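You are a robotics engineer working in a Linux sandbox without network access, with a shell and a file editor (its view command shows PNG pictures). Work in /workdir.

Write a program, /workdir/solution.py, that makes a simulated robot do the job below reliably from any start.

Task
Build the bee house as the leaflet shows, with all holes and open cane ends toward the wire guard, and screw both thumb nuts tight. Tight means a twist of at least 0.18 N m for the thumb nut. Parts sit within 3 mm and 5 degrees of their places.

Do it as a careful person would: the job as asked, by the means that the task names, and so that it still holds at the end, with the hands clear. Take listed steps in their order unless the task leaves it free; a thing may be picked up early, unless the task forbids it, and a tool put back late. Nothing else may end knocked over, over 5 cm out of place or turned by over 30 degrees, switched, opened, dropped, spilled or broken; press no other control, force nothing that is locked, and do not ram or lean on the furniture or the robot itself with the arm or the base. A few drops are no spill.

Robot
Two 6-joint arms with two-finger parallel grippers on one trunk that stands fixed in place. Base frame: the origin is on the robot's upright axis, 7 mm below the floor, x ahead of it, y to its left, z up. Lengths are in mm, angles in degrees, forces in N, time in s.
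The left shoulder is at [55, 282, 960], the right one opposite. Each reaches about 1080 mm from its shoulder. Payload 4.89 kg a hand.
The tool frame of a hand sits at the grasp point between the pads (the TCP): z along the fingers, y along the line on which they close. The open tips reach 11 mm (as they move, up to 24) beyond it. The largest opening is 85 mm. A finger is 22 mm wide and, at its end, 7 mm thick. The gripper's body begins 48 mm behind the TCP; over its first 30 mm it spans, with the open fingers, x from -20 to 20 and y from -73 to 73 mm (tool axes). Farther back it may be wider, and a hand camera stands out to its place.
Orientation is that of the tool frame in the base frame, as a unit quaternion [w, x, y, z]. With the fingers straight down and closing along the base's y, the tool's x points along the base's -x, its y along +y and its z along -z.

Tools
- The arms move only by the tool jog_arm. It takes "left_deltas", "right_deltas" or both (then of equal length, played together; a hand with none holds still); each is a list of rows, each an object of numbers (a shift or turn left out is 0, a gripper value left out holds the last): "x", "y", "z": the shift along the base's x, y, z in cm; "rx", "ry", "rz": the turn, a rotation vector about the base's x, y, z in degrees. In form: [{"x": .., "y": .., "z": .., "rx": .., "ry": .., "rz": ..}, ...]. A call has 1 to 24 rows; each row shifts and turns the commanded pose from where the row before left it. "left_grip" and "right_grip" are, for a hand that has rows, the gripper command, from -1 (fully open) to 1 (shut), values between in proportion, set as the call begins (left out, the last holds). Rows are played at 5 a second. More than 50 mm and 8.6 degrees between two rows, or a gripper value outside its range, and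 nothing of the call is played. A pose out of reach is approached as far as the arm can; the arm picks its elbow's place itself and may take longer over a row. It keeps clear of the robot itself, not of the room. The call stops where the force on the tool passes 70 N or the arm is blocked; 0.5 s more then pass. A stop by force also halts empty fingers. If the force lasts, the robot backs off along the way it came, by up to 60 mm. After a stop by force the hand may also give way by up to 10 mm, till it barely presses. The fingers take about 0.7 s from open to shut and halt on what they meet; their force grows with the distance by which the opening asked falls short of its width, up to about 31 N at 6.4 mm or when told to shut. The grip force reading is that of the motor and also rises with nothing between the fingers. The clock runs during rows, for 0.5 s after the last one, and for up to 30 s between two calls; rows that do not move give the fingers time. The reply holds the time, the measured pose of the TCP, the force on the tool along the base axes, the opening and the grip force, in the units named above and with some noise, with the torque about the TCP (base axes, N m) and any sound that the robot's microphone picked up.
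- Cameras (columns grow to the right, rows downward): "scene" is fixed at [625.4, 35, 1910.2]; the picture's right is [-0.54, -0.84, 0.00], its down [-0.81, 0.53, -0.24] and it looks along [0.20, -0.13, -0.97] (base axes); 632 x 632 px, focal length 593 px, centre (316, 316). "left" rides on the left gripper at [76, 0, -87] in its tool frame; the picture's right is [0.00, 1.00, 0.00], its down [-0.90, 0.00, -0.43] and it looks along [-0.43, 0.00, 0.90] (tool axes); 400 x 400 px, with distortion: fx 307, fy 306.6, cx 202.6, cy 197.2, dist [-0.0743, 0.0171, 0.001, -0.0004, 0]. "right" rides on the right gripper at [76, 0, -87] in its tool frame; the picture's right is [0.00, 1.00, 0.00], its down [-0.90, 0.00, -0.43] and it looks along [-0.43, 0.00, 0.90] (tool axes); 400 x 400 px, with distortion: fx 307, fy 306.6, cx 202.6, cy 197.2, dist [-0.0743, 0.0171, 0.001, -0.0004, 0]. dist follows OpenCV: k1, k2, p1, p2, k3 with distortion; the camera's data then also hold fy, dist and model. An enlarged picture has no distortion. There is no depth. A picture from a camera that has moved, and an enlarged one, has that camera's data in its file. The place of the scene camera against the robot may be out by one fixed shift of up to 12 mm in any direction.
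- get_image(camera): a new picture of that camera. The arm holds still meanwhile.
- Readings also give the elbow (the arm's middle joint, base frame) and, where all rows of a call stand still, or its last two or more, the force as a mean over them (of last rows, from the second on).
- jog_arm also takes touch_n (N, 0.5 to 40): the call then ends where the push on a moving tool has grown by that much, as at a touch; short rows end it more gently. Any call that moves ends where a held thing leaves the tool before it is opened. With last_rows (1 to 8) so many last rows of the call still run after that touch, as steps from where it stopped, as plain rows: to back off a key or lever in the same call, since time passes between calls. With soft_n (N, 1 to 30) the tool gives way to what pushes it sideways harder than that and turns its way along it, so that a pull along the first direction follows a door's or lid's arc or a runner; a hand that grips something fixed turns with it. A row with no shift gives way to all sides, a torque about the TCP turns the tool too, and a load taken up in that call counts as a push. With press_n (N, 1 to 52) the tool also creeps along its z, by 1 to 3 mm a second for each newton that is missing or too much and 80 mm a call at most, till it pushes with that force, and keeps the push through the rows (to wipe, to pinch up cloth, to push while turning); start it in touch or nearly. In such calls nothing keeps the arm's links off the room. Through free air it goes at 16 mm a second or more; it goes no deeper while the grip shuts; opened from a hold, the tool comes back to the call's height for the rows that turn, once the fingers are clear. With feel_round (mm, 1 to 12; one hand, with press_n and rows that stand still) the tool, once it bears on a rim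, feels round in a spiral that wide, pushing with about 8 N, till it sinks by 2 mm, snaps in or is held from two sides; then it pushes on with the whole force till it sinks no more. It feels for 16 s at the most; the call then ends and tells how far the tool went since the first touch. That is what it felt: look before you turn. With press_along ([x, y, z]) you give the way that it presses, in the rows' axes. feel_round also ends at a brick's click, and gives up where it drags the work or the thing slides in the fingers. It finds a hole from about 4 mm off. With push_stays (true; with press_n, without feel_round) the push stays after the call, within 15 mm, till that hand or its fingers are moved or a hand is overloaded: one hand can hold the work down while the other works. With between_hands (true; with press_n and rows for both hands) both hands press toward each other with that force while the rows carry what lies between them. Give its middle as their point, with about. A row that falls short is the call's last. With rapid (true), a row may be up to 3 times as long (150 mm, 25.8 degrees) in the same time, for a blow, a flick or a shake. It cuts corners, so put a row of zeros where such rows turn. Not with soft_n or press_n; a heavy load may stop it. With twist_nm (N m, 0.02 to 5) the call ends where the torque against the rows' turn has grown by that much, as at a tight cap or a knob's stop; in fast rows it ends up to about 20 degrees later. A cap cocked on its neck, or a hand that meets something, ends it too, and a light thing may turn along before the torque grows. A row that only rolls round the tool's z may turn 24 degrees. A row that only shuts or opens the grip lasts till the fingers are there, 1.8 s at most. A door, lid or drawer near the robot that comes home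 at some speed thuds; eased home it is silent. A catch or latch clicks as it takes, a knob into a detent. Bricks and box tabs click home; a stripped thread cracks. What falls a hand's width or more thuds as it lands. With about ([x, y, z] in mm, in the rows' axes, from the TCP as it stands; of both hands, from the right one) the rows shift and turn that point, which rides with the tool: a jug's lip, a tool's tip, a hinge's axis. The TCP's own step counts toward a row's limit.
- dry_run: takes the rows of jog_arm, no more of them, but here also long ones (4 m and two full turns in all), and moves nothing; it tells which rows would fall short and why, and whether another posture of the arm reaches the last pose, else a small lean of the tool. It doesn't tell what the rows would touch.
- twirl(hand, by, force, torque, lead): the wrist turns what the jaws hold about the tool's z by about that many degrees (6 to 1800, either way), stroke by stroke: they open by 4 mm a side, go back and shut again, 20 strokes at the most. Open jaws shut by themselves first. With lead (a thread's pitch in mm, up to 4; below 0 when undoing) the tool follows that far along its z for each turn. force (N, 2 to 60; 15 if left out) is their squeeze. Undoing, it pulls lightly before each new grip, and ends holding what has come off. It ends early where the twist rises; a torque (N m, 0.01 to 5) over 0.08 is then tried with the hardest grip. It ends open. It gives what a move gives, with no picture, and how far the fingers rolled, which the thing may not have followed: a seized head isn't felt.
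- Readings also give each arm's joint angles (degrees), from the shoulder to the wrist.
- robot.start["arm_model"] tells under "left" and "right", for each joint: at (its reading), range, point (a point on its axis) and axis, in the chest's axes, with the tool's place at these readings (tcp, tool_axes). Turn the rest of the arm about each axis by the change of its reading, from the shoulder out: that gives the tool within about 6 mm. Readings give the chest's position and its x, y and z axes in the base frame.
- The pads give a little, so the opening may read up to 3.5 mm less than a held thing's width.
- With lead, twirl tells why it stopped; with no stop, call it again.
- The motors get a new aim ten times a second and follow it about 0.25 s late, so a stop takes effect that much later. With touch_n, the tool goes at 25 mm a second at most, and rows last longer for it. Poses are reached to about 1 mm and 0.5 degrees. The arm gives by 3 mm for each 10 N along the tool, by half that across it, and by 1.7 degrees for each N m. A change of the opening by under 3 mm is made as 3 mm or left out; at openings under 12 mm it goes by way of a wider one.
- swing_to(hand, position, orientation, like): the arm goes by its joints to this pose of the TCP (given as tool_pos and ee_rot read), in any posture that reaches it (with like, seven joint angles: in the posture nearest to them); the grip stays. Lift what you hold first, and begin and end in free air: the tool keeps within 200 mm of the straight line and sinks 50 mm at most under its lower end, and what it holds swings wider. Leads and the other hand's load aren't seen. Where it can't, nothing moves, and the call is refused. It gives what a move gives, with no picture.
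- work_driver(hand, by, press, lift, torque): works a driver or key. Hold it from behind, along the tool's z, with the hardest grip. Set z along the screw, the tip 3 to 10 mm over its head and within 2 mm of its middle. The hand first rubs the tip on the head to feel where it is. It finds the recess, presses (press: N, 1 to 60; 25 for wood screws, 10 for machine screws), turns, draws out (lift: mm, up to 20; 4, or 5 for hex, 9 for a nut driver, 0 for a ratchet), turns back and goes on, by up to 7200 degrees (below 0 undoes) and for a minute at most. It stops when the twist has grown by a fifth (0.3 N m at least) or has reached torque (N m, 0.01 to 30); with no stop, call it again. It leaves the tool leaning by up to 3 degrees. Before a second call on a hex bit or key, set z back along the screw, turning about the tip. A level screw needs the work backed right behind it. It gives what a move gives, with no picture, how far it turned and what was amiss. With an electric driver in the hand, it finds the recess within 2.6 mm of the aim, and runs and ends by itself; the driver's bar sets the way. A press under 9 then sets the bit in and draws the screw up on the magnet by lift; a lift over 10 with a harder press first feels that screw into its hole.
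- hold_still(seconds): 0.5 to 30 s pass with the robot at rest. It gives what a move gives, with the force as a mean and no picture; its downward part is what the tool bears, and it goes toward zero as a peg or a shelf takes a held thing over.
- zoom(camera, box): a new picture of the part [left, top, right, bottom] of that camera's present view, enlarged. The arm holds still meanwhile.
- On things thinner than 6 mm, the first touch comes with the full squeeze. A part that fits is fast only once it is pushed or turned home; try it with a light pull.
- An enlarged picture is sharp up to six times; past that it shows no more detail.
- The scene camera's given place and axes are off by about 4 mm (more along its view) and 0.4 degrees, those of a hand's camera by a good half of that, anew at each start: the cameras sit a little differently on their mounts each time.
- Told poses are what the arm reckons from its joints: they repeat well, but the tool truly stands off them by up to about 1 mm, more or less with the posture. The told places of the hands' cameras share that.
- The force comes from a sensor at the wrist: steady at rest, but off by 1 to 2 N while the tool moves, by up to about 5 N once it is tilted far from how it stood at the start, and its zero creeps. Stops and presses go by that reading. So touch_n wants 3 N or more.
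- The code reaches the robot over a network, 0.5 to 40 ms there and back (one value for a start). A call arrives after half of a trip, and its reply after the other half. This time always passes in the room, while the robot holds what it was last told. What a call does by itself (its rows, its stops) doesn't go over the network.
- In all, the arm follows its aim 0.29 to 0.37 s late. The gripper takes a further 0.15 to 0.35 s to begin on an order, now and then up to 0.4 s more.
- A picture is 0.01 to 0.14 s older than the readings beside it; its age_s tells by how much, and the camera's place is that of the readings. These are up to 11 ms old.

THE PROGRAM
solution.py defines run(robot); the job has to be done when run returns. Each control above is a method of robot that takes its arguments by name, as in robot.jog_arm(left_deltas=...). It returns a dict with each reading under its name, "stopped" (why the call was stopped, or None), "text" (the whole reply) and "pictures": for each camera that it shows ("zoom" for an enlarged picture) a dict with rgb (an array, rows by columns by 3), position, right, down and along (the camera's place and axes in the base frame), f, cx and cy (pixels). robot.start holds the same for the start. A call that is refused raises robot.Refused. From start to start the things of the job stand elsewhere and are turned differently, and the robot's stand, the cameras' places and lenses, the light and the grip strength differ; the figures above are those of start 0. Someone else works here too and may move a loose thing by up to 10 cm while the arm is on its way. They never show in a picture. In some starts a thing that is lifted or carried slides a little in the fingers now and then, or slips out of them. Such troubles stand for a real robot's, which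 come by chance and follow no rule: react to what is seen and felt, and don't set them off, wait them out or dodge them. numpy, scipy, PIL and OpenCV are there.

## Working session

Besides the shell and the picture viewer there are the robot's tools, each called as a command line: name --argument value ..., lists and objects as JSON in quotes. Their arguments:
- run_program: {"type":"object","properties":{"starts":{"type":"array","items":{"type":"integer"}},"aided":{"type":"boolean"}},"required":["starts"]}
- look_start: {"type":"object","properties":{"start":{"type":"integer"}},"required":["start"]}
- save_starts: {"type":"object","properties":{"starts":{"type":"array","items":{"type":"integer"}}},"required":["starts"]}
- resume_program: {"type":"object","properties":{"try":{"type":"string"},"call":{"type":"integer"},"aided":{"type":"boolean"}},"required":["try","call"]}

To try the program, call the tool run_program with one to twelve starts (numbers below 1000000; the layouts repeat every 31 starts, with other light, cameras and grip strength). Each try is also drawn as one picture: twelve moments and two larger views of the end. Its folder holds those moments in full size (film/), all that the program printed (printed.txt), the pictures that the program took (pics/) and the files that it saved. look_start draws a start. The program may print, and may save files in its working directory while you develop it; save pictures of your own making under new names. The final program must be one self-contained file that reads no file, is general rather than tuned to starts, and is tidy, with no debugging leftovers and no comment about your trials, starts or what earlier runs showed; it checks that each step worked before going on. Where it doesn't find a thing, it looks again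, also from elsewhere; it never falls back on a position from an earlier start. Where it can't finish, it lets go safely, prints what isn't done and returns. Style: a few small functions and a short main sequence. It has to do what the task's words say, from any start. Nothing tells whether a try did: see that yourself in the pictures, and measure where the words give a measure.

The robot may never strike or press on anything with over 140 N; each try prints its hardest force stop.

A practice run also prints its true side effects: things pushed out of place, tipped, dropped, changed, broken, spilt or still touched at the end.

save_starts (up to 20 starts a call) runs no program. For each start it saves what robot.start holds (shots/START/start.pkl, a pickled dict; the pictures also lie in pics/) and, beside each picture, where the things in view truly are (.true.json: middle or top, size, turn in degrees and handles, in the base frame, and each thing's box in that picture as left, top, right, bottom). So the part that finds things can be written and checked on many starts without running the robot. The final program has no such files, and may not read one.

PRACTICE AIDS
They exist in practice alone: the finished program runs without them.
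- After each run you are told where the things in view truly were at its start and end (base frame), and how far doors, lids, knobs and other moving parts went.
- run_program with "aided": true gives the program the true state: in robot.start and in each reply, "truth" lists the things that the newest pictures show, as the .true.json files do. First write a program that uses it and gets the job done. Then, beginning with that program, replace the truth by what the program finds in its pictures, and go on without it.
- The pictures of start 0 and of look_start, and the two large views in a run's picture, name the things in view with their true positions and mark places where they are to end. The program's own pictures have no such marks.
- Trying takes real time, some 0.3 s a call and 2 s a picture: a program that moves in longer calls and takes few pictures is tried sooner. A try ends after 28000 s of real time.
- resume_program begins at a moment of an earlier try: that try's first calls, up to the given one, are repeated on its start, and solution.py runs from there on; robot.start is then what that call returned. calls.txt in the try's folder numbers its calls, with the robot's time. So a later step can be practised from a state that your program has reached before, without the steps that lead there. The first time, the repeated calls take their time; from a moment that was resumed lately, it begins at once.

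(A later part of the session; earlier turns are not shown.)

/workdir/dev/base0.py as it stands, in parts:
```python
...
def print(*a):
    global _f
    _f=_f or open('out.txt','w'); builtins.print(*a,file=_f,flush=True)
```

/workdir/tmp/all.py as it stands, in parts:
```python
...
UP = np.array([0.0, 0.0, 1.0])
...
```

run_program --starts '[62,63,64,65,67,68,69,73,74,75,76,78]' --aided true

```text
start 62: the program ran to its end; ended at 1302 s after 624 calls; force stops 0; side effects: bee back is still touched; picture: runs/015_start62/film.png
truly, at the start (base frame, mm): bee house floor middle [912.0, -150.0, 836.0], turned 90.0 degrees; nest tray middle [867.0, 122.0, 769.0], turned -86.0 degrees; drilled block middle [727.0, -415.0, 764.0], turned -97.0 degrees; drilled block middle [700.0, -532.0, 764.0], turned -97.0 degrees; nest tray middle [1042.0, 167.0, 762.0], turned 1.0 degrees; thick bamboo cane middle [725.0, -81.0, 762.0], turned -86.0 degrees; thick bamboo cane middle [729.0, -147.0, 762.0], turned -86.0 degrees; thick bamboo cane middle [733.0, -213.0, 762.0], turned 94.0 degrees; thick bamboo cane middle [737.0, -282.0, 762.0], turned -86.0 degrees; nest tray middle [735.0, 101.0, 760.0], turned -84.0 degrees; thin bamboo cane middle [723.0, -51.0, 760.0], turned -86.0 degrees; thin bamboo cane middle [727.0, -117.0, 760.0], turned 94.0 degrees; thin bamboo cane middle [731.0, -183.0, 760.0], turned -86.0 degrees; thin bamboo cane middle [735.0, -249.0, 760.0], turned -86.0 degrees; thin bamboo cane middle [739.0, -315.0, 760.0], turned -86.0 degrees; back panel middle [953.0, 354.0, 809.0], turned 27.0 degrees
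truly, at the end (base frame, mm): bee house floor middle [902.0, -172.0, 836.0], turned 114.0 degrees; nest tray middle [901.0, -172.0, 793.0], turned -67.0 degrees; nest tray middle [902.0, -172.0, 830.0], turned -66.0 degrees; thick bamboo cane middle [909.0, -188.0, 832.0], turned -66.0 degrees; thick bamboo cane middle [896.0, -156.0, 832.0], turned -66.0 degrees; nest tray middle [902.0, -172.0, 858.0], turned -67.0 degrees; thin bamboo cane middle [914.0, -199.0, 860.0], turned -67.0 degrees; thin bamboo cane middle [925.0, -226.0, 860.0], turned -67.0 degrees; thin bamboo cane middle [903.0, -173.0, 860.0], turned -67.0 degrees; thin bamboo cane middle [880.0, -119.0, 860.0], turned -67.0 degrees; thin bamboo cane middle [891.0, -146.0, 860.0], turned -67.0 degrees; back panel middle [956.0, -152.0, 941.0], turned -66.0 degrees; wire guard middle [843.0, -183.0, 821.0], turned -66.0 degrees; bee house roof middle [931.0, -427.0, 768.0], turned -176.0 degrees; thumb nut middle [803.0, -590.0, 755.0], turned -46.0 degrees; thumb nut middle [772.0, -680.0, 755.0], turned -131.0 degrees
the back panel does not go into its place
real 1264 s, cpu 65 s, calls 624

start 63: the program ran to its end; ended at 323 s after 138 calls; force stops 0; side effects: bee floor is still touched; bee tray thick is still touched; picture: runs/015_start63/film.png
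truly, at the start (base frame, mm): bee house floor middle [908.0, -198.0, 831.0], turned 6.0 degrees; nest tray middle [825.0, 41.0, 764.0], turned -94.0 degrees; drilled block middle [665.0, -461.0, 759.0], turned -173.0 degrees; drilled block middle [871.0, -658.0, 759.0], turned -141.0 degrees; nest tray middle [977.0, 79.0, 757.0], turned -94.0 degrees; thick bamboo cane middle [699.0, -134.0, 757.0], turned -93.0 degrees; thick bamboo cane middle [695.0, -200.0, 757.0], turned -93.0 degrees; thick bamboo cane middle [691.0, -266.0, 757.0], turned 87.0 degrees; thick bamboo cane middle [687.0, -335.0, 757.0], turned -93.0 degrees; nest tray middle [690.0, 41.0, 755.0], turned -86.0 degrees; thin bamboo cane middle [701.0, -104.0, 755.0], turned -93.0 degrees; thin bamboo cane middle [697.0, -170.0, 755.0], turned 87.0 degrees; thin bamboo cane middle [693.0, -236.0, 755.0], turned -93.0 degrees; thin bamboo cane middle [689.0, -302.0, 755.0], turned -93.0 degrees; thin bamboo cane middle [685.0, -368.0, 755.0], turned -93.0 degrees; back panel middle [786.0, 253.0, 803.0], turned -9.0 degrees
truly, at the end (base frame, mm): bee house floor middle [886.0, -176.0, 831.0], turned -17.0 degrees; nest tray middle [887.0, -176.0, 788.0], turned -17.0 degrees; drilled block middle [921.0, -187.0, 792.0], turned -18.0 degrees; nest tray middle [977.0, 79.0, 757.0], turned -94.0 degrees; thick bamboo cane middle [699.0, -134.0, 757.0], turned -93.0 degrees; thick bamboo cane middle [695.0, -200.0, 757.0], turned -93.0 degrees; thick bamboo cane middle [687.0, -335.0, 757.0], turned -93.0 degrees; nest tray middle [690.0, 41.0, 755.0], turned -86.0 degrees; thin bamboo cane middle [701.0, -104.0, 755.0], turned -93.0 degrees; thin bamboo cane middle [697.0, -170.0, 755.0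], turned 87.0 degrees; thin bamboo cane middle [693.0, -236.0, 755.0], turned -93.0 degrees; thin bamboo cane middle [685.0, -368.0, 755.0], turned -93.0 degrees; back panel middle [786.0, 253.0, 803.0], turned -9.0 degrees; wire guard middle [779.0, 210.0, 803.0], turned -9.0 degrees; bee house roof middle [887.0, -455.0, 763.0], turned 93.0 degrees; thumb nut middle [746.0, -440.0, 750.0], turned 17.0 degrees
the fingers met something at the yellow tray
real 376 s, cpu 42 s, calls 138

start 64: the program ran to its end; ended at 390 s after 190 calls; force stops 0; side effects: bee tray thick is still touched; picture: runs/015_start64/film.png
truly, at the start (base frame, mm): bee house floor middle [881.0, -168.0, 820.0], turned -95.0 degrees; nest tray middle [834.0, 157.0, 754.0], turned -97.0 degrees; drilled block middle [674.0, -352.0, 749.0], turned 98.0 degrees; drilled block middle [674.0, -459.0, 749.0], turned -70.0 degrees; nest tray middle [977.0, 156.0, 747.0], turned -93.0 degrees; thick bamboo cane middle [718.0, -35.0, 746.0], turned -90.0 degrees; thick bamboo cane middle [718.0, -101.0, 746.0], turned -90.0 degrees; thick bamboo cane middle [718.0, -167.0, 746.0], turned 90.0 degrees; thick bamboo cane middle [719.0, -237.0, 746.0], turned -90.0 degrees; nest tray middle [697.0, 148.0, 744.0], turned -92.0 degrees; thin bamboo cane middle [718.0, -5.0, 744.0], turned -90.0 degrees; thin bamboo cane middle [718.0, -71.0, 744.0], turned 90.0 degrees; thin bamboo cane middle [718.0, -137.0, 744.0], turned -90.0 degrees; thin bamboo cane middle [719.0, -203.0, 744.0], turned -90.0 degrees; thin bamboo cane middle [719.0, -269.0, 744.0], turned -90.0 degrees; back panel middle [835.0, 370.0, 793.0], turned 5.0 degrees
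truly, at the end (base frame, mm): bee house floor middle [881.0, -168.0, 820.0], turned -95.0 degrees; nest tray middle [881.0, -168.0, 778.0], turned -95.0 degrees; drilled block middle [878.0, -203.0, 781.0], turned -95.0 degrees; drilled block middle [884.0, -132.0, 781.0], turned -95.0 degrees; nest tray middle [882.0, -168.0, 815.0], turned -95.0 degrees; thick bamboo cane middle [718.0, -35.0, 746.0], turned -90.0 degrees; thick bamboo cane middle [718.0, -101.0, 746.0], turned -90.0 degrees; thick bamboo cane middle [718.0, -167.0, 746.0], turned 90.0 degrees; thick bamboo cane middle [719.0, -237.0, 746.0], turned -90.0 degrees; nest tray middle [697.0, 148.0, 744.0], turned -92.0 degrees; thin bamboo cane middle [718.0, -5.0, 744.0], turned -90.0 degrees; thin bamboo cane middle [718.0, -71.0, 744.0], turned 90.0 degrees; thin bamboo cane middle [718.0, -137.0, 744.0], turned -90.0 degrees; thin bamboo cane middle [719.0, -203.0, 744.0], turned -90.0 degrees; thin bamboo cane middle [719.0, -269.0, 744.0], turned -90.0 degrees; back panel middle [835.0, 370.0, 793.0], turned 5.0 degrees
the fingers met something at the yellow tray
real 433 s, cpu 34 s, calls 190

start 65: the program ran to its end; ended at 894 s after 436 calls; force stops 0; side effects: bee roof is still touched; picture: runs/015_start65/film.png
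truly, at the start (base frame, mm): bee house floor middle [883.0, 127.0, 823.0], turned -177.0 degrees; nest tray middle [757.0, 327.0, 757.0], turned -74.0 degrees; drilled block middle [725.0, -173.0, 752.0], turned -85.0 degrees; drilled block middle [750.0, -313.0, 752.0], turned -119.0 degrees; nest tray middle [911.0, 370.0, 750.0], turned -75.0 degrees; thick bamboo cane middle [675.0, 124.0, 750.0], turned -81.0 degrees; thick bamboo cane middle [686.0, 58.0, 750.0], turned -81.0 degrees; thick bamboo cane middle [696.0, -7.0, 750.0], turned 99.0 degrees; thick bamboo cane middle [707.0, -75.0, 750.0], turned -81.0 degrees; nest tray middle [632.0, 297.0, 747.0], turned -78.0 degrees; thin bamboo cane middle [671.0, 154.0, 747.0], turned -81.0 degrees; thin bamboo cane middle [681.0, 88.0, 747.0], turned 99.0 degrees; thin bamboo cane middle [691.0, 23.0, 747.0], turned -81.0 degrees; thin bamboo cane middle [702.0, -42.0, 747.0], turned -81.0 degrees; thin bamboo cane middle [712.0, -107.0, 747.0], turned -81.0 degrees; back panel middle [776.0, 572.0, 796.0], turned 1.0 degrees
truly, at the end (base frame, mm): bee house floor middle [862.0, 128.0, 823.0], turned -166.0 degrees; nest tray middle [864.0, 127.0, 781.0], turned -166.0 degrees; nest tray middle [863.0, 129.0, 818.0], turned -166.0 degrees; nest tray middle [863.0, 128.0, 845.0], turned -166.0 degrees; thin bamboo cane middle [919.0, 142.0, 847.0], turned -166.0 degrees; back panel middle [778.0, 573.0, 796.0], turned 1.0 degrees; wire guard middle [849.0, 184.0, 802.0], turned 14.0 degrees; bee house roof middle [865.0, 129.0, 949.0], turned -166.0 degrees; thumb nut middle [809.0, -498.0, 742.0], turned -142.0 degrees; thumb nut middle [960.0, -390.0, 742.0], turned -39.0 degrees; cane board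 middle [692.0, 23.0, 740.0], turned -81.0 degrees; leaflet middle [1150.0, 167.0, 867.0], turned -81.0 degrees
the back panel can't be found
the roof does not go into its place
real 993 s, cpu 76 s, calls 436

start 67: the program ran to its end; ended at 319 s after 136 calls; force stops 0; side effects: bee floor is still touched; picture: runs/015_start67/film.png
truly, at the start (base frame, mm): bee house floor middle [895.0, -198.0, 821.0], turned -81.0 degrees; nest tray middle [823.0, 43.0, 754.0], turned -85.0 degrees; drilled block middle [723.0, -451.0, 749.0], turned -71.0 degrees; drilled block middle [725.0, -564.0, 749.0], turned 18.0 degrees; nest tray middle [977.0, 80.0, 747.0], turned -100.0 degrees; thick bamboo cane middle [686.0, -122.0, 747.0], turned -83.0 degrees; thick bamboo cane middle [694.0, -187.0, 747.0], turned -83.0 degrees; thick bamboo cane middle [702.0, -253.0, 747.0], turned 97.0 degrees; thick bamboo cane middle [710.0, -322.0, 747.0], turned -83.0 degrees; nest tray middle [686.0, 77.0, 745.0], turned -87.0 degrees; thin bamboo cane middle [682.0, -92.0, 745.0], turned -83.0 degrees; thin bamboo cane middle [690.0, -157.0, 745.0], turned 97.0 degrees; thin bamboo cane middle [698.0, -223.0, 745.0], turned -83.0 degrees; thin bamboo cane middle [706.0, -288.0, 745.0], turned -83.0 degrees; thin bamboo cane middle [714.0, -354.0, 745.0], turned -83.0 degrees; back panel middle [970.0, 275.0, 793.0], turned 7.0 degrees
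truly, at the end (base frame, mm): bee house floor middle [863.0, -198.0, 821.0], turned -69.0 degrees; nest tray middle [863.0, -198.0, 778.0], turned -69.0 degrees; drilled block middle [850.0, -165.0, 781.0], turned -69.0 degrees; drilled block middle [876.0, -231.0, 781.0], turned -70.0 degrees; nest tray middle [977.0, 80.0, 747.0], turned -100.0 degrees; thick bamboo cane middle [686.0, -122.0, 747.0], turned -83.0 degrees; thick bamboo cane middle [694.0, -187.0, 747.0], turned -83.0 degrees; thick bamboo cane middle [702.0, -253.0, 747.0], turned 97.0 degrees; thick bamboo cane middle [710.0, -322.0, 747.0], turned -83.0 degrees; nest tray middle [686.0, 77.0, 745.0], turned -87.0 degrees; thin bamboo cane middle [682.0, -92.0, 745.0], turned -83.0 degrees; thin bamboo cane middle [690.0, -157.0, 745.0], turned 97.0 degrees; thin bamboo cane middle [698.0, -223.0, 745.0], turned -83.0 degrees; thin bamboo cane middle [706.0, -288.0, 745.0], turned -83.0 degrees; thin bamboo cane middle [714.0, -354.0, 745.0], turned -83.0 degrees; back panel middle [970.0, 275.0, 793.0], turned 7.0 degrees
the fingers met something at the yellow tray
real 414 s, cpu 61 s, calls 136

start 68: the program ran to its end; ended at 292 s after 121 calls; force stops 0; side effects: bee floor is still touched; picture: runs/015_start68/film.png
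truly, at the start (base frame, mm): bee house floor middle [841.0, -300.0, 836.0], turned 88.0 degrees; nest tray middle [831.0, 30.0, 769.0], turned -100.0 degrees; drilled block middle [606.0, -431.0, 764.0], turned 83.0 degrees; drilled block middle [595.0, -547.0, 764.0], turned 101.0 degrees; nest tray middle [991.0, 15.0, 762.0], turned -90.0 degrees; thick bamboo cane middle [662.0, -122.0, 762.0], turned -97.0 degrees; thick bamboo cane middle [653.0, -188.0, 762.0], turned -97.0 degrees; thick bamboo cane middle [645.0, -253.0, 762.0], turned 83.0 degrees; thick bamboo cane middle [637.0, -322.0, 762.0], turned -97.0 degrees; nest tray middle [705.0, 43.0, 760.0], turned -100.0 degrees; thin bamboo cane middle [665.0, -92.0, 760.0], turned -97.0 degrees; thin bamboo cane middle [657.0, -158.0, 760.0], turned 83.0 degrees; thin bamboo cane middle [649.0, -223.0, 760.0], turned -97.0 degrees; thin bamboo cane middle [641.0, -289.0, 760.0], turned -97.0 degrees; thin bamboo cane middle [633.0, -354.0, 760.0], turned -97.0 degrees; back panel middle [911.0, 247.0, 809.0], turned -26.0 degrees
truly, at the end (base frame, mm): bee house floor middle [841.0, -300.0, 836.0], turned 88.0 degrees; nest tray middle [840.0, -299.0, 793.0], turned -91.0 degrees; drilled block middle [840.0, -335.0, 796.0], turned -91.0 degrees; drilled block middle [841.0, -263.0, 796.0], turned -91.0 degrees; nest tray middle [991.0, 15.0, 762.0], turned -90.0 degrees; thick bamboo cane middle [662.0, -122.0, 762.0], turned -97.0 degrees; thick bamboo cane middle [653.0, -188.0, 762.0], turned -97.0 degrees; nest tray middle [705.0, 43.0, 760.0], turned -100.0 degrees; thin bamboo cane middle [665.0, -92.0, 760.0], turned -97.0 degrees; thin bamboo cane middle [657.0, -158.0, 760.0], turned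 83.0 degrees; thin bamboo cane middle [649.0, -223.0, 760.0], turned -97.0 degrees; thin bamboo cane middle [633.0, -354.0, 760.0], turned -97.0 degrees; back panel middle [911.0, 247.0, 809.0], turned -26.0 degrees; wire guard middle [892.0, 207.0, 809.0], turned -26.0 degrees; bee house roof middle [849.0, -587.0, 768.0], turned -29.0 degrees; thumb nut middle [542.0, -719.0, 755.0], turned 49.0 degrees
the right arm stopped short (None)
real 398 s, cpu 55 s, calls 121

start 69: the program ran to its end; ended at 1203 s after 607 calls; force stops 0; side effects: bee roof is still touched; picture: runs/015_start69/film.png
truly, at the start (base frame, mm): bee house floor middle [896.0, -34.0, 828.0], turned 94.0 degrees; nest tray middle [808.0, 194.0, 762.0], turned -84.0 degrees; drilled block middle [877.0, -548.0, 757.0], turned 23.0 degrees; drilled block middle [738.0, -403.0, 757.0], turned -131.0 degrees; nest tray middle [954.0, 211.0, 755.0], turned -84.0 degrees; thick bamboo cane middle [687.0, -4.0, 754.0], turned -81.0 degrees; thick bamboo cane middle [698.0, -69.0, 754.0], turned -81.0 degrees; thick bamboo cane middle [708.0, -134.0, 754.0], turned 99.0 degrees; thick bamboo cane middle [719.0, -203.0, 754.0], turned -81.0 degrees; nest tray middle [685.0, 200.0, 752.0], turned -82.0 degrees; thin bamboo cane middle [682.0, 26.0, 752.0], turned -81.0 degrees; thin bamboo cane middle [693.0, -39.0, 752.0], turned 99.0 degrees; thin bamboo cane middle [703.0, -104.0, 752.0], turned -81.0 degrees; thin bamboo cane middle [714.0, -170.0, 752.0], turned -81.0 degrees; thin bamboo cane middle [724.0, -235.0, 752.0], turned -81.0 degrees; back panel middle [940.0, 417.0, 801.0], turned -7.0 degrees
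truly, at the end (base frame, mm): bee house floor middle [860.0, -52.0, 828.0], turned 117.0 degrees; nest tray middle [859.0, -51.0, 786.0], turned -63.0 degrees; nest tray middle [859.0, -51.0, 823.0], turned -63.0 degrees; nest tray middle [859.0, -51.0, 850.0], turned -63.0 degrees; back panel middle [911.0, -25.0, 807.0], turned -63.0 degrees; wire guard middle [806.0, -74.0, 813.0], turned -63.0 degrees; bee house roof middle [863.0, -54.0, 952.0], turned 117.0 degrees; thumb nut middle [754.0, -317.0, 747.0], turned -70.0 degrees; thumb nut middle [767.0, -490.0, 747.0], turned 20.0 degrees; cane board middle [703.0, -105.0, 745.0], turned -81.0 degrees; leaflet middle [1180.0, -93.0, 872.0], turned -82.0 degrees
the roof does not go into its place
real 1466 s, cpu 66 s, calls 607

start 73: the program ran to its end; ended at 1026 s after 507 calls; force stops 0; side effects: bee roof is still touched; picture: runs/015_start73/film.png
truly, at the start (base frame, mm): bee house floor middle [865.0, -114.0, 834.0], turned -84.0 degrees; nest tray middle [795.0, 132.0, 768.0], turned -83.0 degrees; drilled block middle [750.0, -415.0, 763.0], turned -164.0 degrees; drilled block middle [779.0, -655.0, 763.0], turned -164.0 degrees; nest tray middle [932.0, 133.0, 761.0], turned 87.0 degrees; thick bamboo cane middle [708.0, -62.0, 761.0], turned -95.0 degrees; thick bamboo cane middle [702.0, -128.0, 761.0], turned -95.0 degrees; thick bamboo cane middle [696.0, -194.0, 761.0], turned 85.0 degrees; thick bamboo cane middle [689.0, -263.0, 761.0], turned -95.0 degrees; nest tray middle [668.0, 175.0, 758.0], turned 92.0 degrees; thin bamboo cane middle [711.0, -32.0, 758.0], turned -95.0 degrees; thin bamboo cane middle [705.0, -98.0, 758.0], turned 85.0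 degrees; thin bamboo cane middle [698.0, -164.0, 758.0], turned -95.0 degrees; thin bamboo cane middle [692.0, -229.0, 758.0], turned -95.0 degrees; thin bamboo cane middle [686.0, -295.0, 758.0], turned -95.0 degrees; back panel middle [864.0, 370.0, 807.0], turned 15.0 degrees
truly, at the end (base frame, mm): bee house floor middle [865.0, -117.0, 834.0], turned -84.0 degrees; nest tray middle [865.0, -117.0, 792.0], turned -84.0 degrees; nest tray middle [865.0, -117.0, 829.0], turned -84.0 degrees; thick bamboo cane middle [866.0, -134.0, 831.0], turned -84.0 degrees; thick bamboo cane middle [862.0, -100.0, 831.0], turned -85.0 degrees; nest tray middle [865.0, -118.0, 856.0], turned -84.0 degrees; thin bamboo cane middle [868.0, -146.0, 858.0], turned -84.0 degrees; thin bamboo cane middle [871.0, -175.0, 858.0], turned -84.0 degrees; back panel middle [923.0, -112.0, 813.0], turned -84.0 degrees; wire guard middle [808.0, -125.0, 819.0], turned -84.0 degrees; bee house roof middle [866.0, -113.0, 957.0], turned 96.0 degrees; thumb nut middle [933.0, -599.0, 753.0], turned 171.0 degrees; thumb nut middle [957.0, -544.0, 753.0], turned -91.0 degrees; cane board middle [699.0, -161.0, 751.0], turned -95.0 degrees; leaflet middle [1161.0, -121.0, 878.0], turned -88.0 degrees
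the roof does not go into its place
real 1104 s, cpu 78 s, calls 507

start 74: the program ran to its end; ended at 1014 s after 495 calls; force stops 0; side effects: bee roof is still touched; picture: runs/015_start74/film.png
truly, at the start (base frame, mm): bee house floor middle [878.0, 19.0, 820.0], turned -172.0 degrees; nest tray middle [795.0, 237.0, 753.0], turned -84.0 degrees; drilled block middle [713.0, -378.0, 748.0], turned -115.0 degrees; drilled block middle [816.0, -486.0, 748.0], turned 138.0 degrees; nest tray middle [937.0, 294.0, 746.0], turned -84.0 degrees; thick bamboo cane middle [674.0, 18.0, 746.0], turned -85.0 degrees; thick bamboo cane middle [679.0, -48.0, 746.0], turned -85.0 degrees; thick bamboo cane middle [685.0, -113.0, 746.0], turned 95.0 degrees; thick bamboo cane middle [691.0, -183.0, 746.0], turned -85.0 degrees; nest tray middle [665.0, 225.0, 744.0], turned -78.0 degrees; thin bamboo cane middle [671.0, 48.0, 744.0], turned -85.0 degrees; thin bamboo cane middle [677.0, -17.0, 744.0], turned 95.0 degrees; thin bamboo cane middle [682.0, -83.0, 744.0], turned -85.0 degrees; thin bamboo cane middle [688.0, -149.0, 744.0], turned -85.0 degrees; thin bamboo cane middle [694.0, -215.0, 744.0], turned -85.0 degrees; back panel middle [716.0, 440.0, 793.0], turned 4.0 degrees
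truly, at the end (base frame, mm): bee house floor middle [846.0, 42.0, 820.0], turned -171.0 degrees; nest tray middle [847.0, 42.0, 777.0], turned -171.0 degrees; nest tray middle [847.0, 42.0, 814.0], turned -172.0 degrees; nest tray middle [847.0, 42.0, 842.0], turned -172.0 degrees; thin bamboo cane middle [904.0, 50.0, 844.0], turned -172.0 degrees; back panel middle [856.0, -15.0, 799.0], turned 9.0 degrees; wire guard middle [837.0, 100.0, 799.0], turned 8.0 degrees; bee house roof middle [845.0, 42.0, 943.0], turned 9.0 degrees; thumb nut middle [719.0, -499.0, 739.0], turned 148.0 degrees; thumb nut middle [1035.0, -356.0, 739.0], turned -162.0 degrees; cane board middle [683.0, -85.0, 737.0], turned -85.0 degrees; leaflet middle [1165.0, -26.0, 864.0], turned -82.0 degrees; panel stand middle [717.0, 418.0, 741.0], turned -86.0 degrees
the thin cane is out of reach
the wire guard can't be found
the fingers missed the back panel
the roof does not go into its place
real 1099 s, cpu 72 s, calls 495

start 75: the program ran to its end; ended at 180 s after 71 calls; force stops 0; side effects: none; picture: runs/015_start75/film.png
truly, at the start (base frame, mm): bee house floor middle [925.0, -222.0, 823.0], turned 86.0 degrees; nest tray middle [859.0, 115.0, 757.0], turned -95.0 degrees; drilled block middle [663.0, -374.0, 752.0], turned -84.0 degrees; drilled block middle [675.0, -464.0, 752.0], turned -98.0 degrees; nest tray middle [981.0, 72.0, 750.0], turned -100.0 degrees; thick bamboo cane middle [753.0, -64.0, 750.0], turned -96.0 degrees; thick bamboo cane middle [746.0, -129.0, 750.0], turned -96.0 degrees; thick bamboo cane middle [739.0, -195.0, 750.0], turned 84.0 degrees; thick bamboo cane middle [731.0, -264.0, 750.0], turned -96.0 degrees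; nest tray middle [730.0, 124.0, 747.0], turned -100.0 degrees; thin bamboo cane middle [756.0, -34.0, 747.0], turned -96.0 degrees; thin bamboo cane middle [749.0, -99.0, 747.0], turned 84.0 degrees; thin bamboo cane middle [742.0, -165.0, 747.0], turned -96.0 degrees; thin bamboo cane middle [735.0, -230.0, 747.0], turned -96.0 degrees; thin bamboo cane middle [728.0, -296.0, 747.0], turned -96.0 degrees; back panel middle [843.0, 341.0, 796.0], turned 5.0 degrees
truly, at the end (base frame, mm): bee house floor middle [925.0, -222.0, 823.0], turned 86.0 degrees; nest tray middle [859.0, 115.0, 757.0], turned -95.0 degrees; drilled block middle [663.0, -374.0, 752.0], turned -84.0 degrees; drilled block middle [675.0, -464.0, 752.0], turned -98.0 degrees; nest tray middle [981.0, 72.0, 750.0], turned -100.0 degrees; thick bamboo cane middle [753.0, -64.0, 750.0], turned -96.0 degrees; thick bamboo cane middle [746.0, -129.0, 750.0], turned -96.0 degrees; thick bamboo cane middle [739.0, -195.0, 750.0], turned 84.0 degrees; thick bamboo cane middle [731.0, -264.0, 750.0], turned -96.0 degrees; nest tray middle [730.0, 124.0, 747.0], turned -100.0 degrees; thin bamboo cane middle [756.0, -34.0, 747.0], turned -96.0 degrees; thin bamboo cane middle [749.0, -99.0, 747.0], turned 84.0 degrees; thin bamboo cane middle [742.0, -165.0, 747.0], turned -96.0 degrees; thin bamboo cane middle [735.0, -230.0, 747.0], turned -96.0 degrees; thin bamboo cane middle [728.0, -296.0, 747.0], turned -96.0 degrees; back panel middle [843.0, 341.0, 796.0], turned 5.0 degrees
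    ~~~~~~^^^^^^^
  File "solution.py", line 946, in survey
    find(bench, thing)
    ~~~~^^^^^^^^^^^^^^
  File "solution.py", line 1301, in find
    raise Trouble(f"the {thing.name} can't be found")
<run_path>.Trouble: the thumb nut can't be found

real 307 s, cpu 60 s, calls 71

start 76: the program ran to its end; ended at 293 s after 128 calls; force stops 0; side effects: bee floor is still touched; picture: runs/015_start76/film.png
truly, at the start (base frame, mm): bee house floor middle [883.0, -139.0, 831.0], turned 158.0 degrees; nest tray middle [812.0, 110.0, 764.0], turned -96.0 degrees; drilled block middle [726.0, -415.0, 759.0], turned -156.0 degrees; drilled block middle [952.0, -362.0, 759.0], turned 19.0 degrees; nest tray middle [960.0, 107.0, 757.0], turned -93.0 degrees; thick bamboo cane middle [684.0, -85.0, 757.0], turned -95.0 degrees; thick bamboo cane middle [678.0, -151.0, 757.0], turned -95.0 degrees; thick bamboo cane middle [672.0, -217.0, 757.0], turned 85.0 degrees; thick bamboo cane middle [666.0, -286.0, 757.0], turned -95.0 degrees; nest tray middle [666.0, 121.0, 755.0], turned -88.0 degrees; thin bamboo cane middle [687.0, -55.0, 755.0], turned -95.0 degrees; thin bamboo cane middle [681.0, -121.0, 755.0], turned 85.0 degrees; thin bamboo cane middle [675.0, -187.0, 755.0], turned -95.0 degrees; thin bamboo cane middle [669.0, -252.0, 755.0], turned -95.0 degrees; thin bamboo cane middle [663.0, -318.0, 755.0], turned -95.0 degrees; back panel middle [910.0, 301.0, 804.0], turned -7.0 degrees
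truly, at the end (base frame, mm): bee house floor middle [883.0, -139.0, 831.0], turned 158.0 degrees; nest tray middle [884.0, -139.0, 788.0], turned -22.0 degrees; drilled block middle [851.0, -126.0, 791.0], turned -22.0 degrees; drilled block middle [917.0, -153.0, 792.0], turned -22.0 degrees; nest tray middle [960.0, 107.0, 757.0], turned -93.0 degrees; thick bamboo cane middle [684.0, -85.0, 757.0], turned -95.0 degrees; thick bamboo cane middle [678.0, -151.0, 757.0], turned -95.0 degrees; thick bamboo cane middle [672.0, -217.0, 757.0], turned 85.0 degrees; nest tray middle [666.0, 121.0, 755.0], turned -88.0 degrees; thin bamboo cane middle [687.0, -55.0, 755.0], turned -95.0 degrees; thin bamboo cane middle [681.0, -121.0, 755.0], turned 85.0 degrees; thin bamboo cane middle [675.0, -187.0, 755.0], turned -95.0 degrees; back panel middle [910.0, 301.0, 804.0], turned -7.0 degrees; wire guard middle [904.0, 257.0, 804.0], turned -7.0 degrees; bee house roof middle [941.0, -581.0, 763.0], turned 85.0 degrees; thumb nut middle [777.0, -598.0, 750.0], turned 8.0 degrees
the fingers met something at the yellow tray
real 345 s, cpu 38 s, calls 128

start 78: the program ran to its end; ended at 184 s after 77 calls; force stops 0; side effects: none; picture: runs/015_start78/film.png
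truly, at the start (base frame, mm): bee house floor middle [922.0, -174.0, 830.0], turned 78.0 degrees; nest tray middle [871.0, 112.0, 764.0], turned -104.0 degrees; drilled block middle [726.0, -634.0, 759.0], turned -46.0 degrees; drilled block middle [610.0, -528.0, 759.0], turned 85.0 degrees; nest tray middle [1004.0, 77.0, 757.0], turned -96.0 degrees; thick bamboo cane middle [694.0, -32.0, 757.0], turned -94.0 degrees; thick bamboo cane middle [690.0, -98.0, 757.0], turned -94.0 degrees; thick bamboo cane middle [686.0, -164.0, 757.0], turned 86.0 degrees; thick bamboo cane middle [682.0, -233.0, 757.0], turned -94.0 degrees; nest tray middle [749.0, 179.0, 754.0], turned -108.0 degrees; thin bamboo cane middle [696.0, -2.0, 754.0], turned -94.0 degrees; thin bamboo cane middle [692.0, -68.0, 754.0], turned 86.0 degrees; thin bamboo cane middle [688.0, -134.0, 754.0], turned -94.0 degrees; thin bamboo cane middle [684.0, -200.0, 754.0], turned -94.0 degrees; thin bamboo cane middle [680.0, -265.0, 754.0], turned -94.0 degrees; back panel middle [997.0, 324.0, 803.0], turned -36.0 degrees
truly, at the end (base frame, mm): bee house floor middle [922.0, -174.0, 830.0], turned 78.0 degrees; nest tray middle [871.0, 112.0, 764.0], turned -104.0 degrees; drilled block middle [726.0, -634.0, 759.0], turned -46.0 degrees; drilled block middle [610.0, -528.0, 759.0], turned 85.0 degrees; nest tray middle [1004.0, 77.0, 757.0], turned -96.0 degrees; thick bamboo cane middle [694.0, -32.0, 757.0], turned -94.0 degrees; thick bamboo cane middle [690.0, -98.0, 757.0], turned -94.0 degrees; thick bamboo cane middle [686.0, -164.0, 757.0], turned 86.0 degrees; thick bamboo cane middle [682.0, -233.0, 757.0], turned -94.0 degrees; nest tray middle [749.0, 179.0, 754.0], turned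 -108.0 degrees; thin bamboo cane middle [696.0, -2.0, 754.0], turned -94.0 degrees; thin bamboo cane middle [692.0, -68.0, 754.0], turned 86.0 degrees; thin bamboo cane middle [688.0, -134.0, 754.0], turned -94.0 degrees; thin bamboo cane middle [684.0, -200.0, 754.0], turned -94.0 degrees; thin bamboo cane middle [680.0, -265.0, 754.0], turned -94.0 degrees; back panel middle [997.0, 324.0, 803.0], turned -36.0 degrees
    ~~~~~~^^^^^^^
  File "solution.py", line 946, in survey
    find(bench, thing)
    ~~~~^^^^^^^^^^^^^^
  File "solution.py", line 1301, in find
    raise Trouble(f"the {thing.name} can't be found")
<run_path>.Trouble: the blue tray can't be found

real 282 s, cpu 42 s, calls 77
```

```bash
cd /workdir && cat > dev/ev.py <<'E'
import sys,glob,re
for d in sorted(glob.glob(f'/workdir/runs/{sys.argv[1]}_*')):
    print('==',d.split('/')[-1]); 
    for l in open(d+'/out.txt'):
        l=re.sub(r' +',' ',l.rstrip()).replace('[ ','[').replace('; the commanded pose is now the measured one','')
        v=[[float(x) for x in g.split()] for g in re.findall(r'\[([-\d. e]+)\]',l)]
        show=any(k in l for k in ('TROUBLE','GIVE UP','FIND','Error','ODD'))
        if ' in hand ' in l: m=float(re.findall(r' (\d\.\d+)',l)[0]); show|=m<.55 or max(map(abs,v[0]))>2 or max(map(abs,v[1]))>1.5
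        if 'seated?' in l: m=float(re.findall(r' (\d\.\d+)',l)[0]); show|=m<.55 or max(map(abs,v[0]))>1.7 or max(map(abs,v[1]))>2
        if 'pregrasp' in l: m=float(re.findall(r' (\d\.\d+)',l)[0]); show|=m<.65 or max(map(abs,v[0]))>2
        if show: print(l[:190])
E
python dev/ev.py 015
```

```text
== 015_start62
[84 208s] TROUBLE green tray the right arm stopped short (stopped in row 8 (right hand): the held thing left the tool) [865.82 123.15 981.51]
[91 220s] FIND green tray 0.8125 [865.82 123.15 981.51] [868.53 122.39 769.77]
[125 297s] TROUBLE drilled block the right arm stopped short (stopped in row 9 (right hand): the held thing left the tool) [728.13 -411.11 936.02]
[131 306s] FIND drilled block 0.7540106951871658 [728.13 -411.11 936.02] [725.27 -411.4 764.77]
[152 351s] pregrasp drilled block 0.07 208 0.0 [-7.51 0.43 -0.09 0. -0. -0.38]
[152 351s] TROUBLE drilled block the drilled block is not where it was [700.16 -531.32 764.77]
[157 361s] FIND drilled block 0.8021390374331551 [700.16 -531.32 764.77] [724.12 -452.11 764.77]
[189 429s] in hand yellow tray 1 0.9 0.96 [0.13 0.2 0.38 0.18 0.04 -0.31] house 0.9 [0.65 -1.79 0.04 0. 0. -0.39]
[208 471s] in hand yellow tray 1 0.59 0.8 [0.01 -0.18 0.16 -0.24 0.06 0.02] house 0.92 [-1.36 1.61 -0.03 -0.01 0.01 0.31]
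[329 707s] seated? thin cane 0.55 0.96 [-0.3 2.1 -0. -0. 0. -0.26] house 0.75 [0.17 0.06 -0.26 0.02 -0.07 -0. ]
[342 732s] in hand thin cane 1 0.54 0.96 [0.04 0.05 -0.08 -0.2 0.45 -0.06] house 0.77 [0.23 0.49 -0.41 0.01 -0.06 -0.06]
[359 764s] in hand thin cane 1 0.54 0.96 [-0.01 0.05 -0.48 -0.04 0.1 -0.08] house 0.83 [0.13 0.31 -0.06 -0.03 -0. -0.01]
[390 826s] pregrasp thin cane 0.94 141 0.95 [0.91 -2.37 0.03 -0. 0.01 -0.02]
[411 874s] TROUBLE thin cane the right arm stopped short (stopped in row 7 (right hand): the held thing left the tool) [709.68 31.1 951.4 ]
[418 886s] FIND thin cane 0.7572270671834624 [709.68 31.1 951.4 ] [711.89 29.58 754.27]
[456 970s] in hand wire guard 1 0.87 0.96 [-0.09 0.07 1.13 0.1 0.11 0.06] house 0.87 [0.9 -2.7 0.63 -0.03 -0.04 0.08]
[461 982s] in hand wire guard 1 0.82 0.94 [-0.11 0.06 -2.72 0.03 0.11 -0.22] house 0.87 [0.09 0.35 0.28 -0.01 -0.03 0.02]
[470 999s] seated? wire guard 0.9 0.95 [1.04 0.47 3.93 -0.13 -0.67 0.15] house 0.89 [-0.12 0.27 0.73 0.11 -0.05 -0.15]
[475 1014s] pregrasp wire guard 0.95 144 1.0 [2.73 -6.03 0.35 -0.01 -0.01 0.21]
[498 1059s] in hand wire guard 1 0.52 0.92 [-0.01 -0.19 2.24 -0.2 0.01 0.01] house 0.9 [-0.02 0.25 -0.25 0.02 0.01 -0.02]
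[508 1077s] in hand wire guard 1 0.79 0.94 [0.05 0.08 -2.47 0.09 -0.06 -0.01] house 0.91 [-0. -0.21 -0.04 0.02 0.01 0.04]
[518 1096s] in hand wire guard 1 0.81 0.95 [0.1 0.18 -6.94 0.2 -0.13 0.04] house 0.9 [-0.21 0.02 -0.03 0.02 0.01 -0.01]
[536 1130s] seated? wire guard 0.76 0.8 [0.04 2.59 -0.7 0.65 -0.13 -0.27] house 0.81 [0.52 -0.06 0.48 0.03 -0.16 -0.07]
[538 1134s] pregrasp wire guard 0.77 107 0.89 [1.76 -4.97 0.24 -0.01 -0. 0.3 ]
[554 1164s] seated? wire guard 0.43 0.71 [0.08 0.38 0.26 -0.12 -0.12 -0.2 ] house 0.87 [0.15 -0.37 0.21 -0.01 0.07 -0.17]
[569 1197s] in hand back panel 1 0.87 0.95 [0.19 0.22 0.54 0.15 -0.04 -0.01] house 0.73 [-0.04 -2.11 1.48 -0.1 -0.04 0.14]
[621 1301s] TROUBLE back panel the back panel does not go into its place [954.51 -149.68 941.69]
[621 1301s] GIVE UP the back panel does not go into its place
== 015_start63
[135 323s] TROUBLE yellow tray the fingers met something at the yellow tray [976.98 78.41 756.77]
[135 323s] GIVE UP the fingers met something at the yellow tray
== 015_start64
[103 237s] pregrasp drilled block 0.15 208 0.0 [-8.97 0.68 0.22 -0. -0. -0.69]
[103 237s] TROUBLE drilled block the drilled block is not where it was [674.38 -352.34 748.69]
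[109 249s] FIND drilled block 0.7967914438502673 [674.38 -352.34 748.69] [648.65 -405.74 748.69]
[142 321s] in hand yellow tray 21 0.55 0.54 [-18.98 1.43 -12.07 2.04 26.71 -0.59] house 0.94 [-0.44 0.15 0.13 0.01 -0.01 -0.12]
[147 327s] in hand yellow tray 21 0.62 0.64 [7.31 -0.38 3.75 -0.51 -9.52 0.08] house 0.95 [-0.55 0.17 -0.03 0. -0. -0.2 ]
[169 352s] in hand yellow tray 1 0.5 0.5 [0.09 0.03 -0.71 0.14 -0.39 0.1 ] house 0.93 [0.41 0.33 0.03 -0. -0.01 -0.12]
[180 372s] seated? yellow tray 0.38 0.39 [-0.71 -1.03 3.34 -0.1 0.89 0.46] house 0.92 [-3.98 0.69 -0.34 -0.02 -0.01 -4.59]
[185 385s] pregrasp yellow tray 0.37 366 1.0 [0.62 -0.57 -0.28 0.02 0.02 2.63]
[187 390s] TROUBLE yellow tray the fingers met something at the yellow tray [875.73 -166.74 817.6 ]
[187 390s] GIVE UP the fingers met something at the yellow tray
== 015_start65
[216 489s] pregrasp blue tray 0.17 386 0.0 [0.91 -0.07 -0. -0. 0. 0.74]
[216 489s] TROUBLE blue tray the blue tray is not where it was [631.36 297.72 746.83]
[221 499s] FIND blue tray 0.8687116564417178 [631.36 297.72 746.83] [722.04 342.4 746.83]
[229 517s] TROUBLE blue tray the left arm stopped short (stopped in row 8 (left hand): the held thing left the tool) [721.94 342.24 789.31]
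[235 527s] FIND blue tray 0.8269938650306748 [721.94 342.24 789.31] [721.02 340.34 746.83]
[256 569s] seated? blue tray 0.93 0.95 [0.05 0.35 -1.75 0.49 -0.17 -0.12] house 0.95 [0.01 -0.13 -0.03 -0.02 -0.09 -0.01]
[273 603s] seated? thin cane 0.49 0.95 [-0.05 0.71 -0.01 -0. 0. -0.2 ] house 0.73 [0.87 0.32 -0.02 -0.09 0.02 0.24]
[308 674s] seated? thin cane 0.49 0.86 [0.45 0.35 0. -0. -0. -0.37] house 0.83 [-0.1 0.01 -0.19 -0.12 0.09 -0.02]
[324 706s] seated? thin cane 0.52 0.86 [0.17 0.52 0. 0. 0. -0.05] house 0.81 [-0.01 0.34 -0.1 0.02 0.08 -0.01]
[335 730s] in hand thin cane 1 0.54 0.91 [-0.01 0.03 0.13 -0.43 -0.11 0.01] house 0.86 [-0.14 -0.72 0.61 -0.04 0.01 0.07]
[341 740s] seated? thin cane 0.5 0.94 [-0.24 0.71 0. -0. -0. -0.27] house 0.84 [0.12 0.1 -0.32 0.02 0. 0.07]
[352 763s] in hand wire guard 1 0.75 0.9 [0.06 0.1 2.15 0.11 -0.06 -0.08] house 0.86 [-0.33 0.02 -0.05 -0.04 0.01 0.02]
[366 792s] TROUBLE back panel the left arm stopped short (stopped in row 8 (left hand): the held thing left the tool) [776.44 573.39 838.47]
[372 801s] FIND back panel 0.4763779527559055 [776.44 573.39 838.47] [733.71 159.7 789.53]
[374 808s] GIVE UP the back panel can't be found
[433 893s] TROUBLE roof the roof does not go into its place [864.17 128.46 948.34]
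[433 893s] GIVE UP the roof does not go into its place
== 015_start67
[133 319s] TROUBLE yellow tray the fingers met something at the yellow tray [976.73 79.8 747.6 ]
[133 319s] GIVE UP the fingers met something at the yellow tray
== 015_start68
[118 292s] TROUBLE yellow tray the right arm stopped short (None) [990.76 15.17 762.23]
[118 292s] GIVE UP the right arm stopped short (None)
== 015_start69
[255 553s] seated? thin cane 0.49 0.97 [0.7 1.18 -0.01 0. -0. -0.28] house 0.85 [0.36 0.09 -0.24 0.05 -0.2 0.08]
[282 604s] in hand thin cane 21 0.64 0.96 [-0.53 -0.19 0.01 -1.18 2.55 0.1 ] house 0.86 [-0.21 0.14 0.09 -0.02 0. -0.02]
[288 613s] in hand thin cane 21 0.52 0.84 [1.06 0.87 -0.68 1.71 -3.19 -0.16] house 0.84 [-0.04 0.09 -0.15 -0.03 0.02 -0.01]
[311 654s] seated? thin cane 0.51 0.85 [0.7 0.29 0.01 -0. -0. -0.09] house 0.83 [0.11 -0.14 0.23 -0.03 -0.04 -0.04]
[349 736s] seated? thin cane 0.52 0.85 [0.91 0.46 -0. -0. -0. -0.15] house 0.78 [0.17 -0.02 0.14 -0.14 -0.12 -0.1 ]
[362 766s] in hand wire guard 1 0.71 0.84 [0.33 0.1 4.95 0.11 -0.36 0.14] house 0.89 [-0.18 -0.62 -1.24 0.06 0.07 0.13]
[370 781s] in hand wire guard 21 0.64 0.82 [4.79 -10.67 -4.94 -4.43 -1.39 0.28] house 0.9 [0.34 0.07 -0.33 0.05 0.02 0.1 ]
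[376 795s] in hand wire guard 1 0.55 0.64 [-0.14 0. -13.66 -0.03 0.16 -0.05] house 0.91 [0.09 -0.29 -0.21 0.03 -0.02 -0.03]
[384 810s] seated? wire guard 0.79 0.88 [-0.03 -0.14 7.91 -0.52 0.02 0.06] house 0.83 [-0.1 0.21 0.19 0.07 -0.01 -0.01]
[398 840s] in hand wire guard 21 0.81 0.94 [-3.64 6.24 0.66 3.04 2.01 0.1 ] house 0.91 [0.18 0.55 0.32 0.09 -0.01 0.03]
[406 854s] seated? wire guard 0.79 0.9 [0.64 -0.21 5.1 -0.16 0.22 0.47] house 0.85 [0.63 -0. 0.45 -0.02 0.24 -0.51]
[417 875s] in hand wire guard 1 0.84 0.95 [-0.07 -0.18 -2.88 -0.22 0.07 0.04] house 0.9 [-0.23 0.54 0.06 -0.01 0.03 -0.04]
[424 889s] in hand wire guard 1 0.59 0.73 [-0.16 0.01 -3.92 -0.01 0.17 -0.06] house 0.91 [-0.21 -0.07 0.08 -0. 0.02 -0.01]
[436 909s] seated? wire guard 0.85 0.97 [-0.2 -0.54 7.45 -0.54 0.41 0.25] house 0.86 [-0.29 -0.2 0.08 -0.05 0.21 0.04]
[446 927s] in hand wire guard 1 0.72 0.91 [-0.2 -0.37 -4.98 -0.51 0.19 -0.11] house 0.91 [0.12 0.04 0.04 0.05 0.02 0.03]
[501 1040s] in hand roof 21 0.94 0.98 [-2.04 3.62 -0.3 4.39 2.37 0.22] house 0.0 [0. 0. 0. -0. -0. 0.]
[538 1091s] in hand roof 1 0.5 0.45 [-0.36 0.18 -4.81 0.44 0.73 0.15] house 0.0 [-0. 0. 0. -0. -0. 0.]
[549 1108s] seated? roof 0.92 0.97 [-0.54 -0.56 5.26 -2.37 1.97 0.13] house 0.78 [-1.09 2.05 -0.03 -0.01 -0. -0.03]
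[569 1149s] in hand roof 21 0.9 0.93 [-0.69 1.38 0.18 3.04 1.88 0.01] house 0.0 [0. 0. 0. -0. -0. -0.]
[574 1158s] in hand roof 21 0.86 0.91 [-1.49 1.92 0.19 2.8 1.7 -0.16] house 0.0 [0. 0. 0. -0. -0. -0.]
[580 1165s] in hand roof 21 0.83 0.88 [1.43 -2.62 -0.42 -3.17 -1.63 -0.21] house 0.0 [0. 0. 0. -0. -0. -0.]
[598 1193s] in hand roof 21 0.86 0.9 [-1.37 3.34 -0.04 4.38 1.91 0.04] house 0.0 [0. -0. 0. 0. -0. -0.]
[604 1202s] TROUBLE roof the roof does not go into its place [863.2 -54.2 951.87]
[604 1202s] GIVE UP the roof does not go into its place
== 015_start73
[66 166s] FIND drilled block 0.5860339506172839 [832.94 435.37 761.91] [750.43 -415.87 761.91]
[228 503s] pregrasp thick cane 0.97 159 0.95 [0.74 2.02 -0.25 -0.05 0.01 0.08]
[269 590s] pregrasp thin cane 0.98 157 0.95 [0.92 4.31 -0.23 0.01 0.05 -0.03]
[286 618s] seated? thin cane 0.54 0.94 [0.46 -0.96 0.01 -0. -0. 0.55] house 0.87 [-0.73 -0.28 0.66 -0.09 0.17 -0.18]
[289 626s] pregrasp thin cane 0.96 157 0.95 [0.83 2.32 -0.31 0. 0.04 -0.13]
[302 648s] seated? thin cane 0.54 0.93 [0.22 -0.94 0. 0. -0. 0.85] house 0.9 [-0.33 -0.39 -0.18 -0.04 0. -0.02]
[317 675s] seated? thin cane 0.52 0.89 [0.38 -0.52 -0.01 0. -0. 0.9 ] house 0.88 [0.1 -0.34 0.04 0. 0.05 0.01]
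[319 681s] pregrasp thin cane 0.96 157 0.95 [1.24 3.25 -0.27 0. 0.04 -0.18]
[332 703s] seated? thin cane 0.53 0.93 [0.2 -0.07 0. 0. -0. 0.81] house 0.92 [-0.04 0.13 0.09 -0.07 -0.02 -0.05]
[393 829s] seated? wire guard 0.91 0.97 [1.79 0.07 10.65 0.01 -0.61 -0.21] house 0.89 [0.41 0.55 -0.32 0.06 -0.15 0.01]
[404 855s] in hand wire guard 1 0.69 0.81 [0.13 -0.06 -7.27 -0.04 -0.15 -0.09] house 0.88 [-0.08 0.41 0.68 -0.03 -0. 0.39]
[470 985s] in hand roof 21 0.89 0.95 [0.2 -5.04 0.22 -5.19 -0.24 0.3 ] house 0.0 [0. 0. 0. -0. 0. 0.]
[504 1026s] TROUBLE roof the roof does not go into its place [865.92 -113.69 957.16]
[504 1026s] GIVE UP the roof does not go into its place
== 015_start74
[136 327s] TROUBLE yellow tray the left arm stopped short (stopped in row 7 (left hand): the held thing left the tool) [936.65 294.16 948.29]
[143 339s] FIND yellow tray 0.8845618915159944 [936.65 294.16 948.29] [936.18 293.65 746.51]
[156 367s] in hand yellow tray 21 0.3 0.29 [-2.95 21.06 -28.95 29.89 4.39 0.02] house 0.92 [-0.42 0.85 -0.18 0.01 0.01 0.16]
[174 405s] in hand thick cane 1 0.51 0.94 [-0.11 0.01 -1.16 0.11 0.03 -0. ] house 0.77 [-0.23 0.47 -0.58 -0.01 0.02 -0. ]
[208 474s] in hand thick cane 21 0.68 0.86 [-0.12 0.32 -1.8 3.92 0.61 -0.21] house 0.78 [-0.09 0.01 0.18 -0.02 -0.01 -0.03]
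[229 518s] in hand thick cane 21 0.45 0.86 [0.2 0.07 -0.05 -0.46 -0.09 0.28] house 0.79 [0.52 -0.78 0.83 0.01 0. -0.11]
[265 594s] in hand thin cane 21 0.65 0.95 [-0.41 0.94 -0.76 2.47 0.4 -0.16] house 0.84 [-0.13 -0.09 -1.33 0.03 0.01 0.02]
[270 602s] in hand thin cane 21 0.65 0.96 [0.34 -1.78 0.81 -5.99 -0.97 0.04] house 0.76 [0.3 -0.07 0.06 0. 0.02 0.02]
[276 612s] seated? thin cane 0.53 0.96 [-0.04 1.65 -0. -0. 0. -0.09] house 0.88 [-0.07 -0.32 -0.23 -0.16 0.03 -0.08]
[293 647s] seated? thin cane 0.67 0.95 [0.08 2.71 0. -0. 0. -0.21] house 0.83 [0.32 0.18 0.2 -0.2 0.01 -0.06]
[329 712s] seated? thin cane 0.54 0.95 [0.26 1.83 0. -0. 0. -0.11] house 0.83 [-0.19 0.07 -0.01 0.09 0.1 0.02]
[345 744s] seated? thin cane 0.59 0.91 [0.06 1.87 0. 0. 0. 0.02] house 0.73 [0.03 -0.03 -0.35 -0.09 0.04 -0.03]
[350 758s] pregrasp thin cane 0.96 141 0.98 [0.28 -2.95 0.04 -0. 0.02 -0.06]
[358 775s] in hand thin cane 21 0.47 0.75 [-0.33 3.03 3.83 8.25 1.13 0.34] house 0.76 [0.22 -1.34 1.32 -0.04 0.03 0. ]
[363 782s] in hand thin cane 1 0.55 0.61 [-0.01 0.03 -4.53 -0.18 -0.03 -0.02] house 0.81 [-0.05 0.41 0.35 -0.03 0.02 0.01]
[371 795s] seated? thin cane 0.43 0.63 [-0.3 3.83 0. 0. 0. -0.06] house 0.81 [-0.19 -0.33 -0.11 -0.03 -0.18 0.01]
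[371 795s] TROUBLE thin cane the thin cane is out of reach [790.48 29.41 844.81]
[371 795s] GIVE UP the thin cane is out of reach
[400 846s] seated? wire guard 0.71 0.88 [-0.39 0.52 6.36 -0.17 0.15 -0.27] house 0.78 [0.27 0.13 -0.72 -0.03 -0.05 0.03]
[406 858s] TROUBLE wire guard the left arm stopped short (stopped in row 5 (left hand): the held thing left the tool) [838.76 98.46 828.83]
[413 870s] FIND wire guard 0.21168733478045954 [838.76 98.46 828.83] [707.17 371.79 786.71]
[413 870s] GIVE UP the wire guard can't be found
[433 906s] seated? back panel 0.42 0.75 [-0.9 0.21 11.1 -0.06 0.46 0.16] house 0.8 [-0.72 -0.12 0.59 0.02 0.01 0.11]
[444 931s] TROUBLE back panel the fingers missed the back panel [854.73 -15.85 810.19]
[444 931s] GIVE UP the fingers missed the back panel
[474 980s] in hand roof 21 0.9 0.97 [2.32 0.14 -0.02 1.01 -4.96 -0.17] house 0.0 [0. -0. -0. 0. 0. 0.]
[492 1014s] TROUBLE roof the roof does not go into its place [845.72 41.02 943.25]
[492 1014s] GIVE UP the roof does not go into its place
== 015_start75
[68 172s] FIND thumb nut 0.7469879518072289 [867.39 917.29 742.15] [873.21 922.02 742.15]
== 015_start76
[125 293s] TROUBLE yellow tray the fingers met something at the yellow tray [960.41 106.8 758.1 ]
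[125 293s] GIVE UP the fingers met something at the yellow tray
== 015_start78
[77 183s] FIND blue tray 0.01619631901840491 [755.12 167.39 753.8 ] [767.4 97.98 753.8 ]
```

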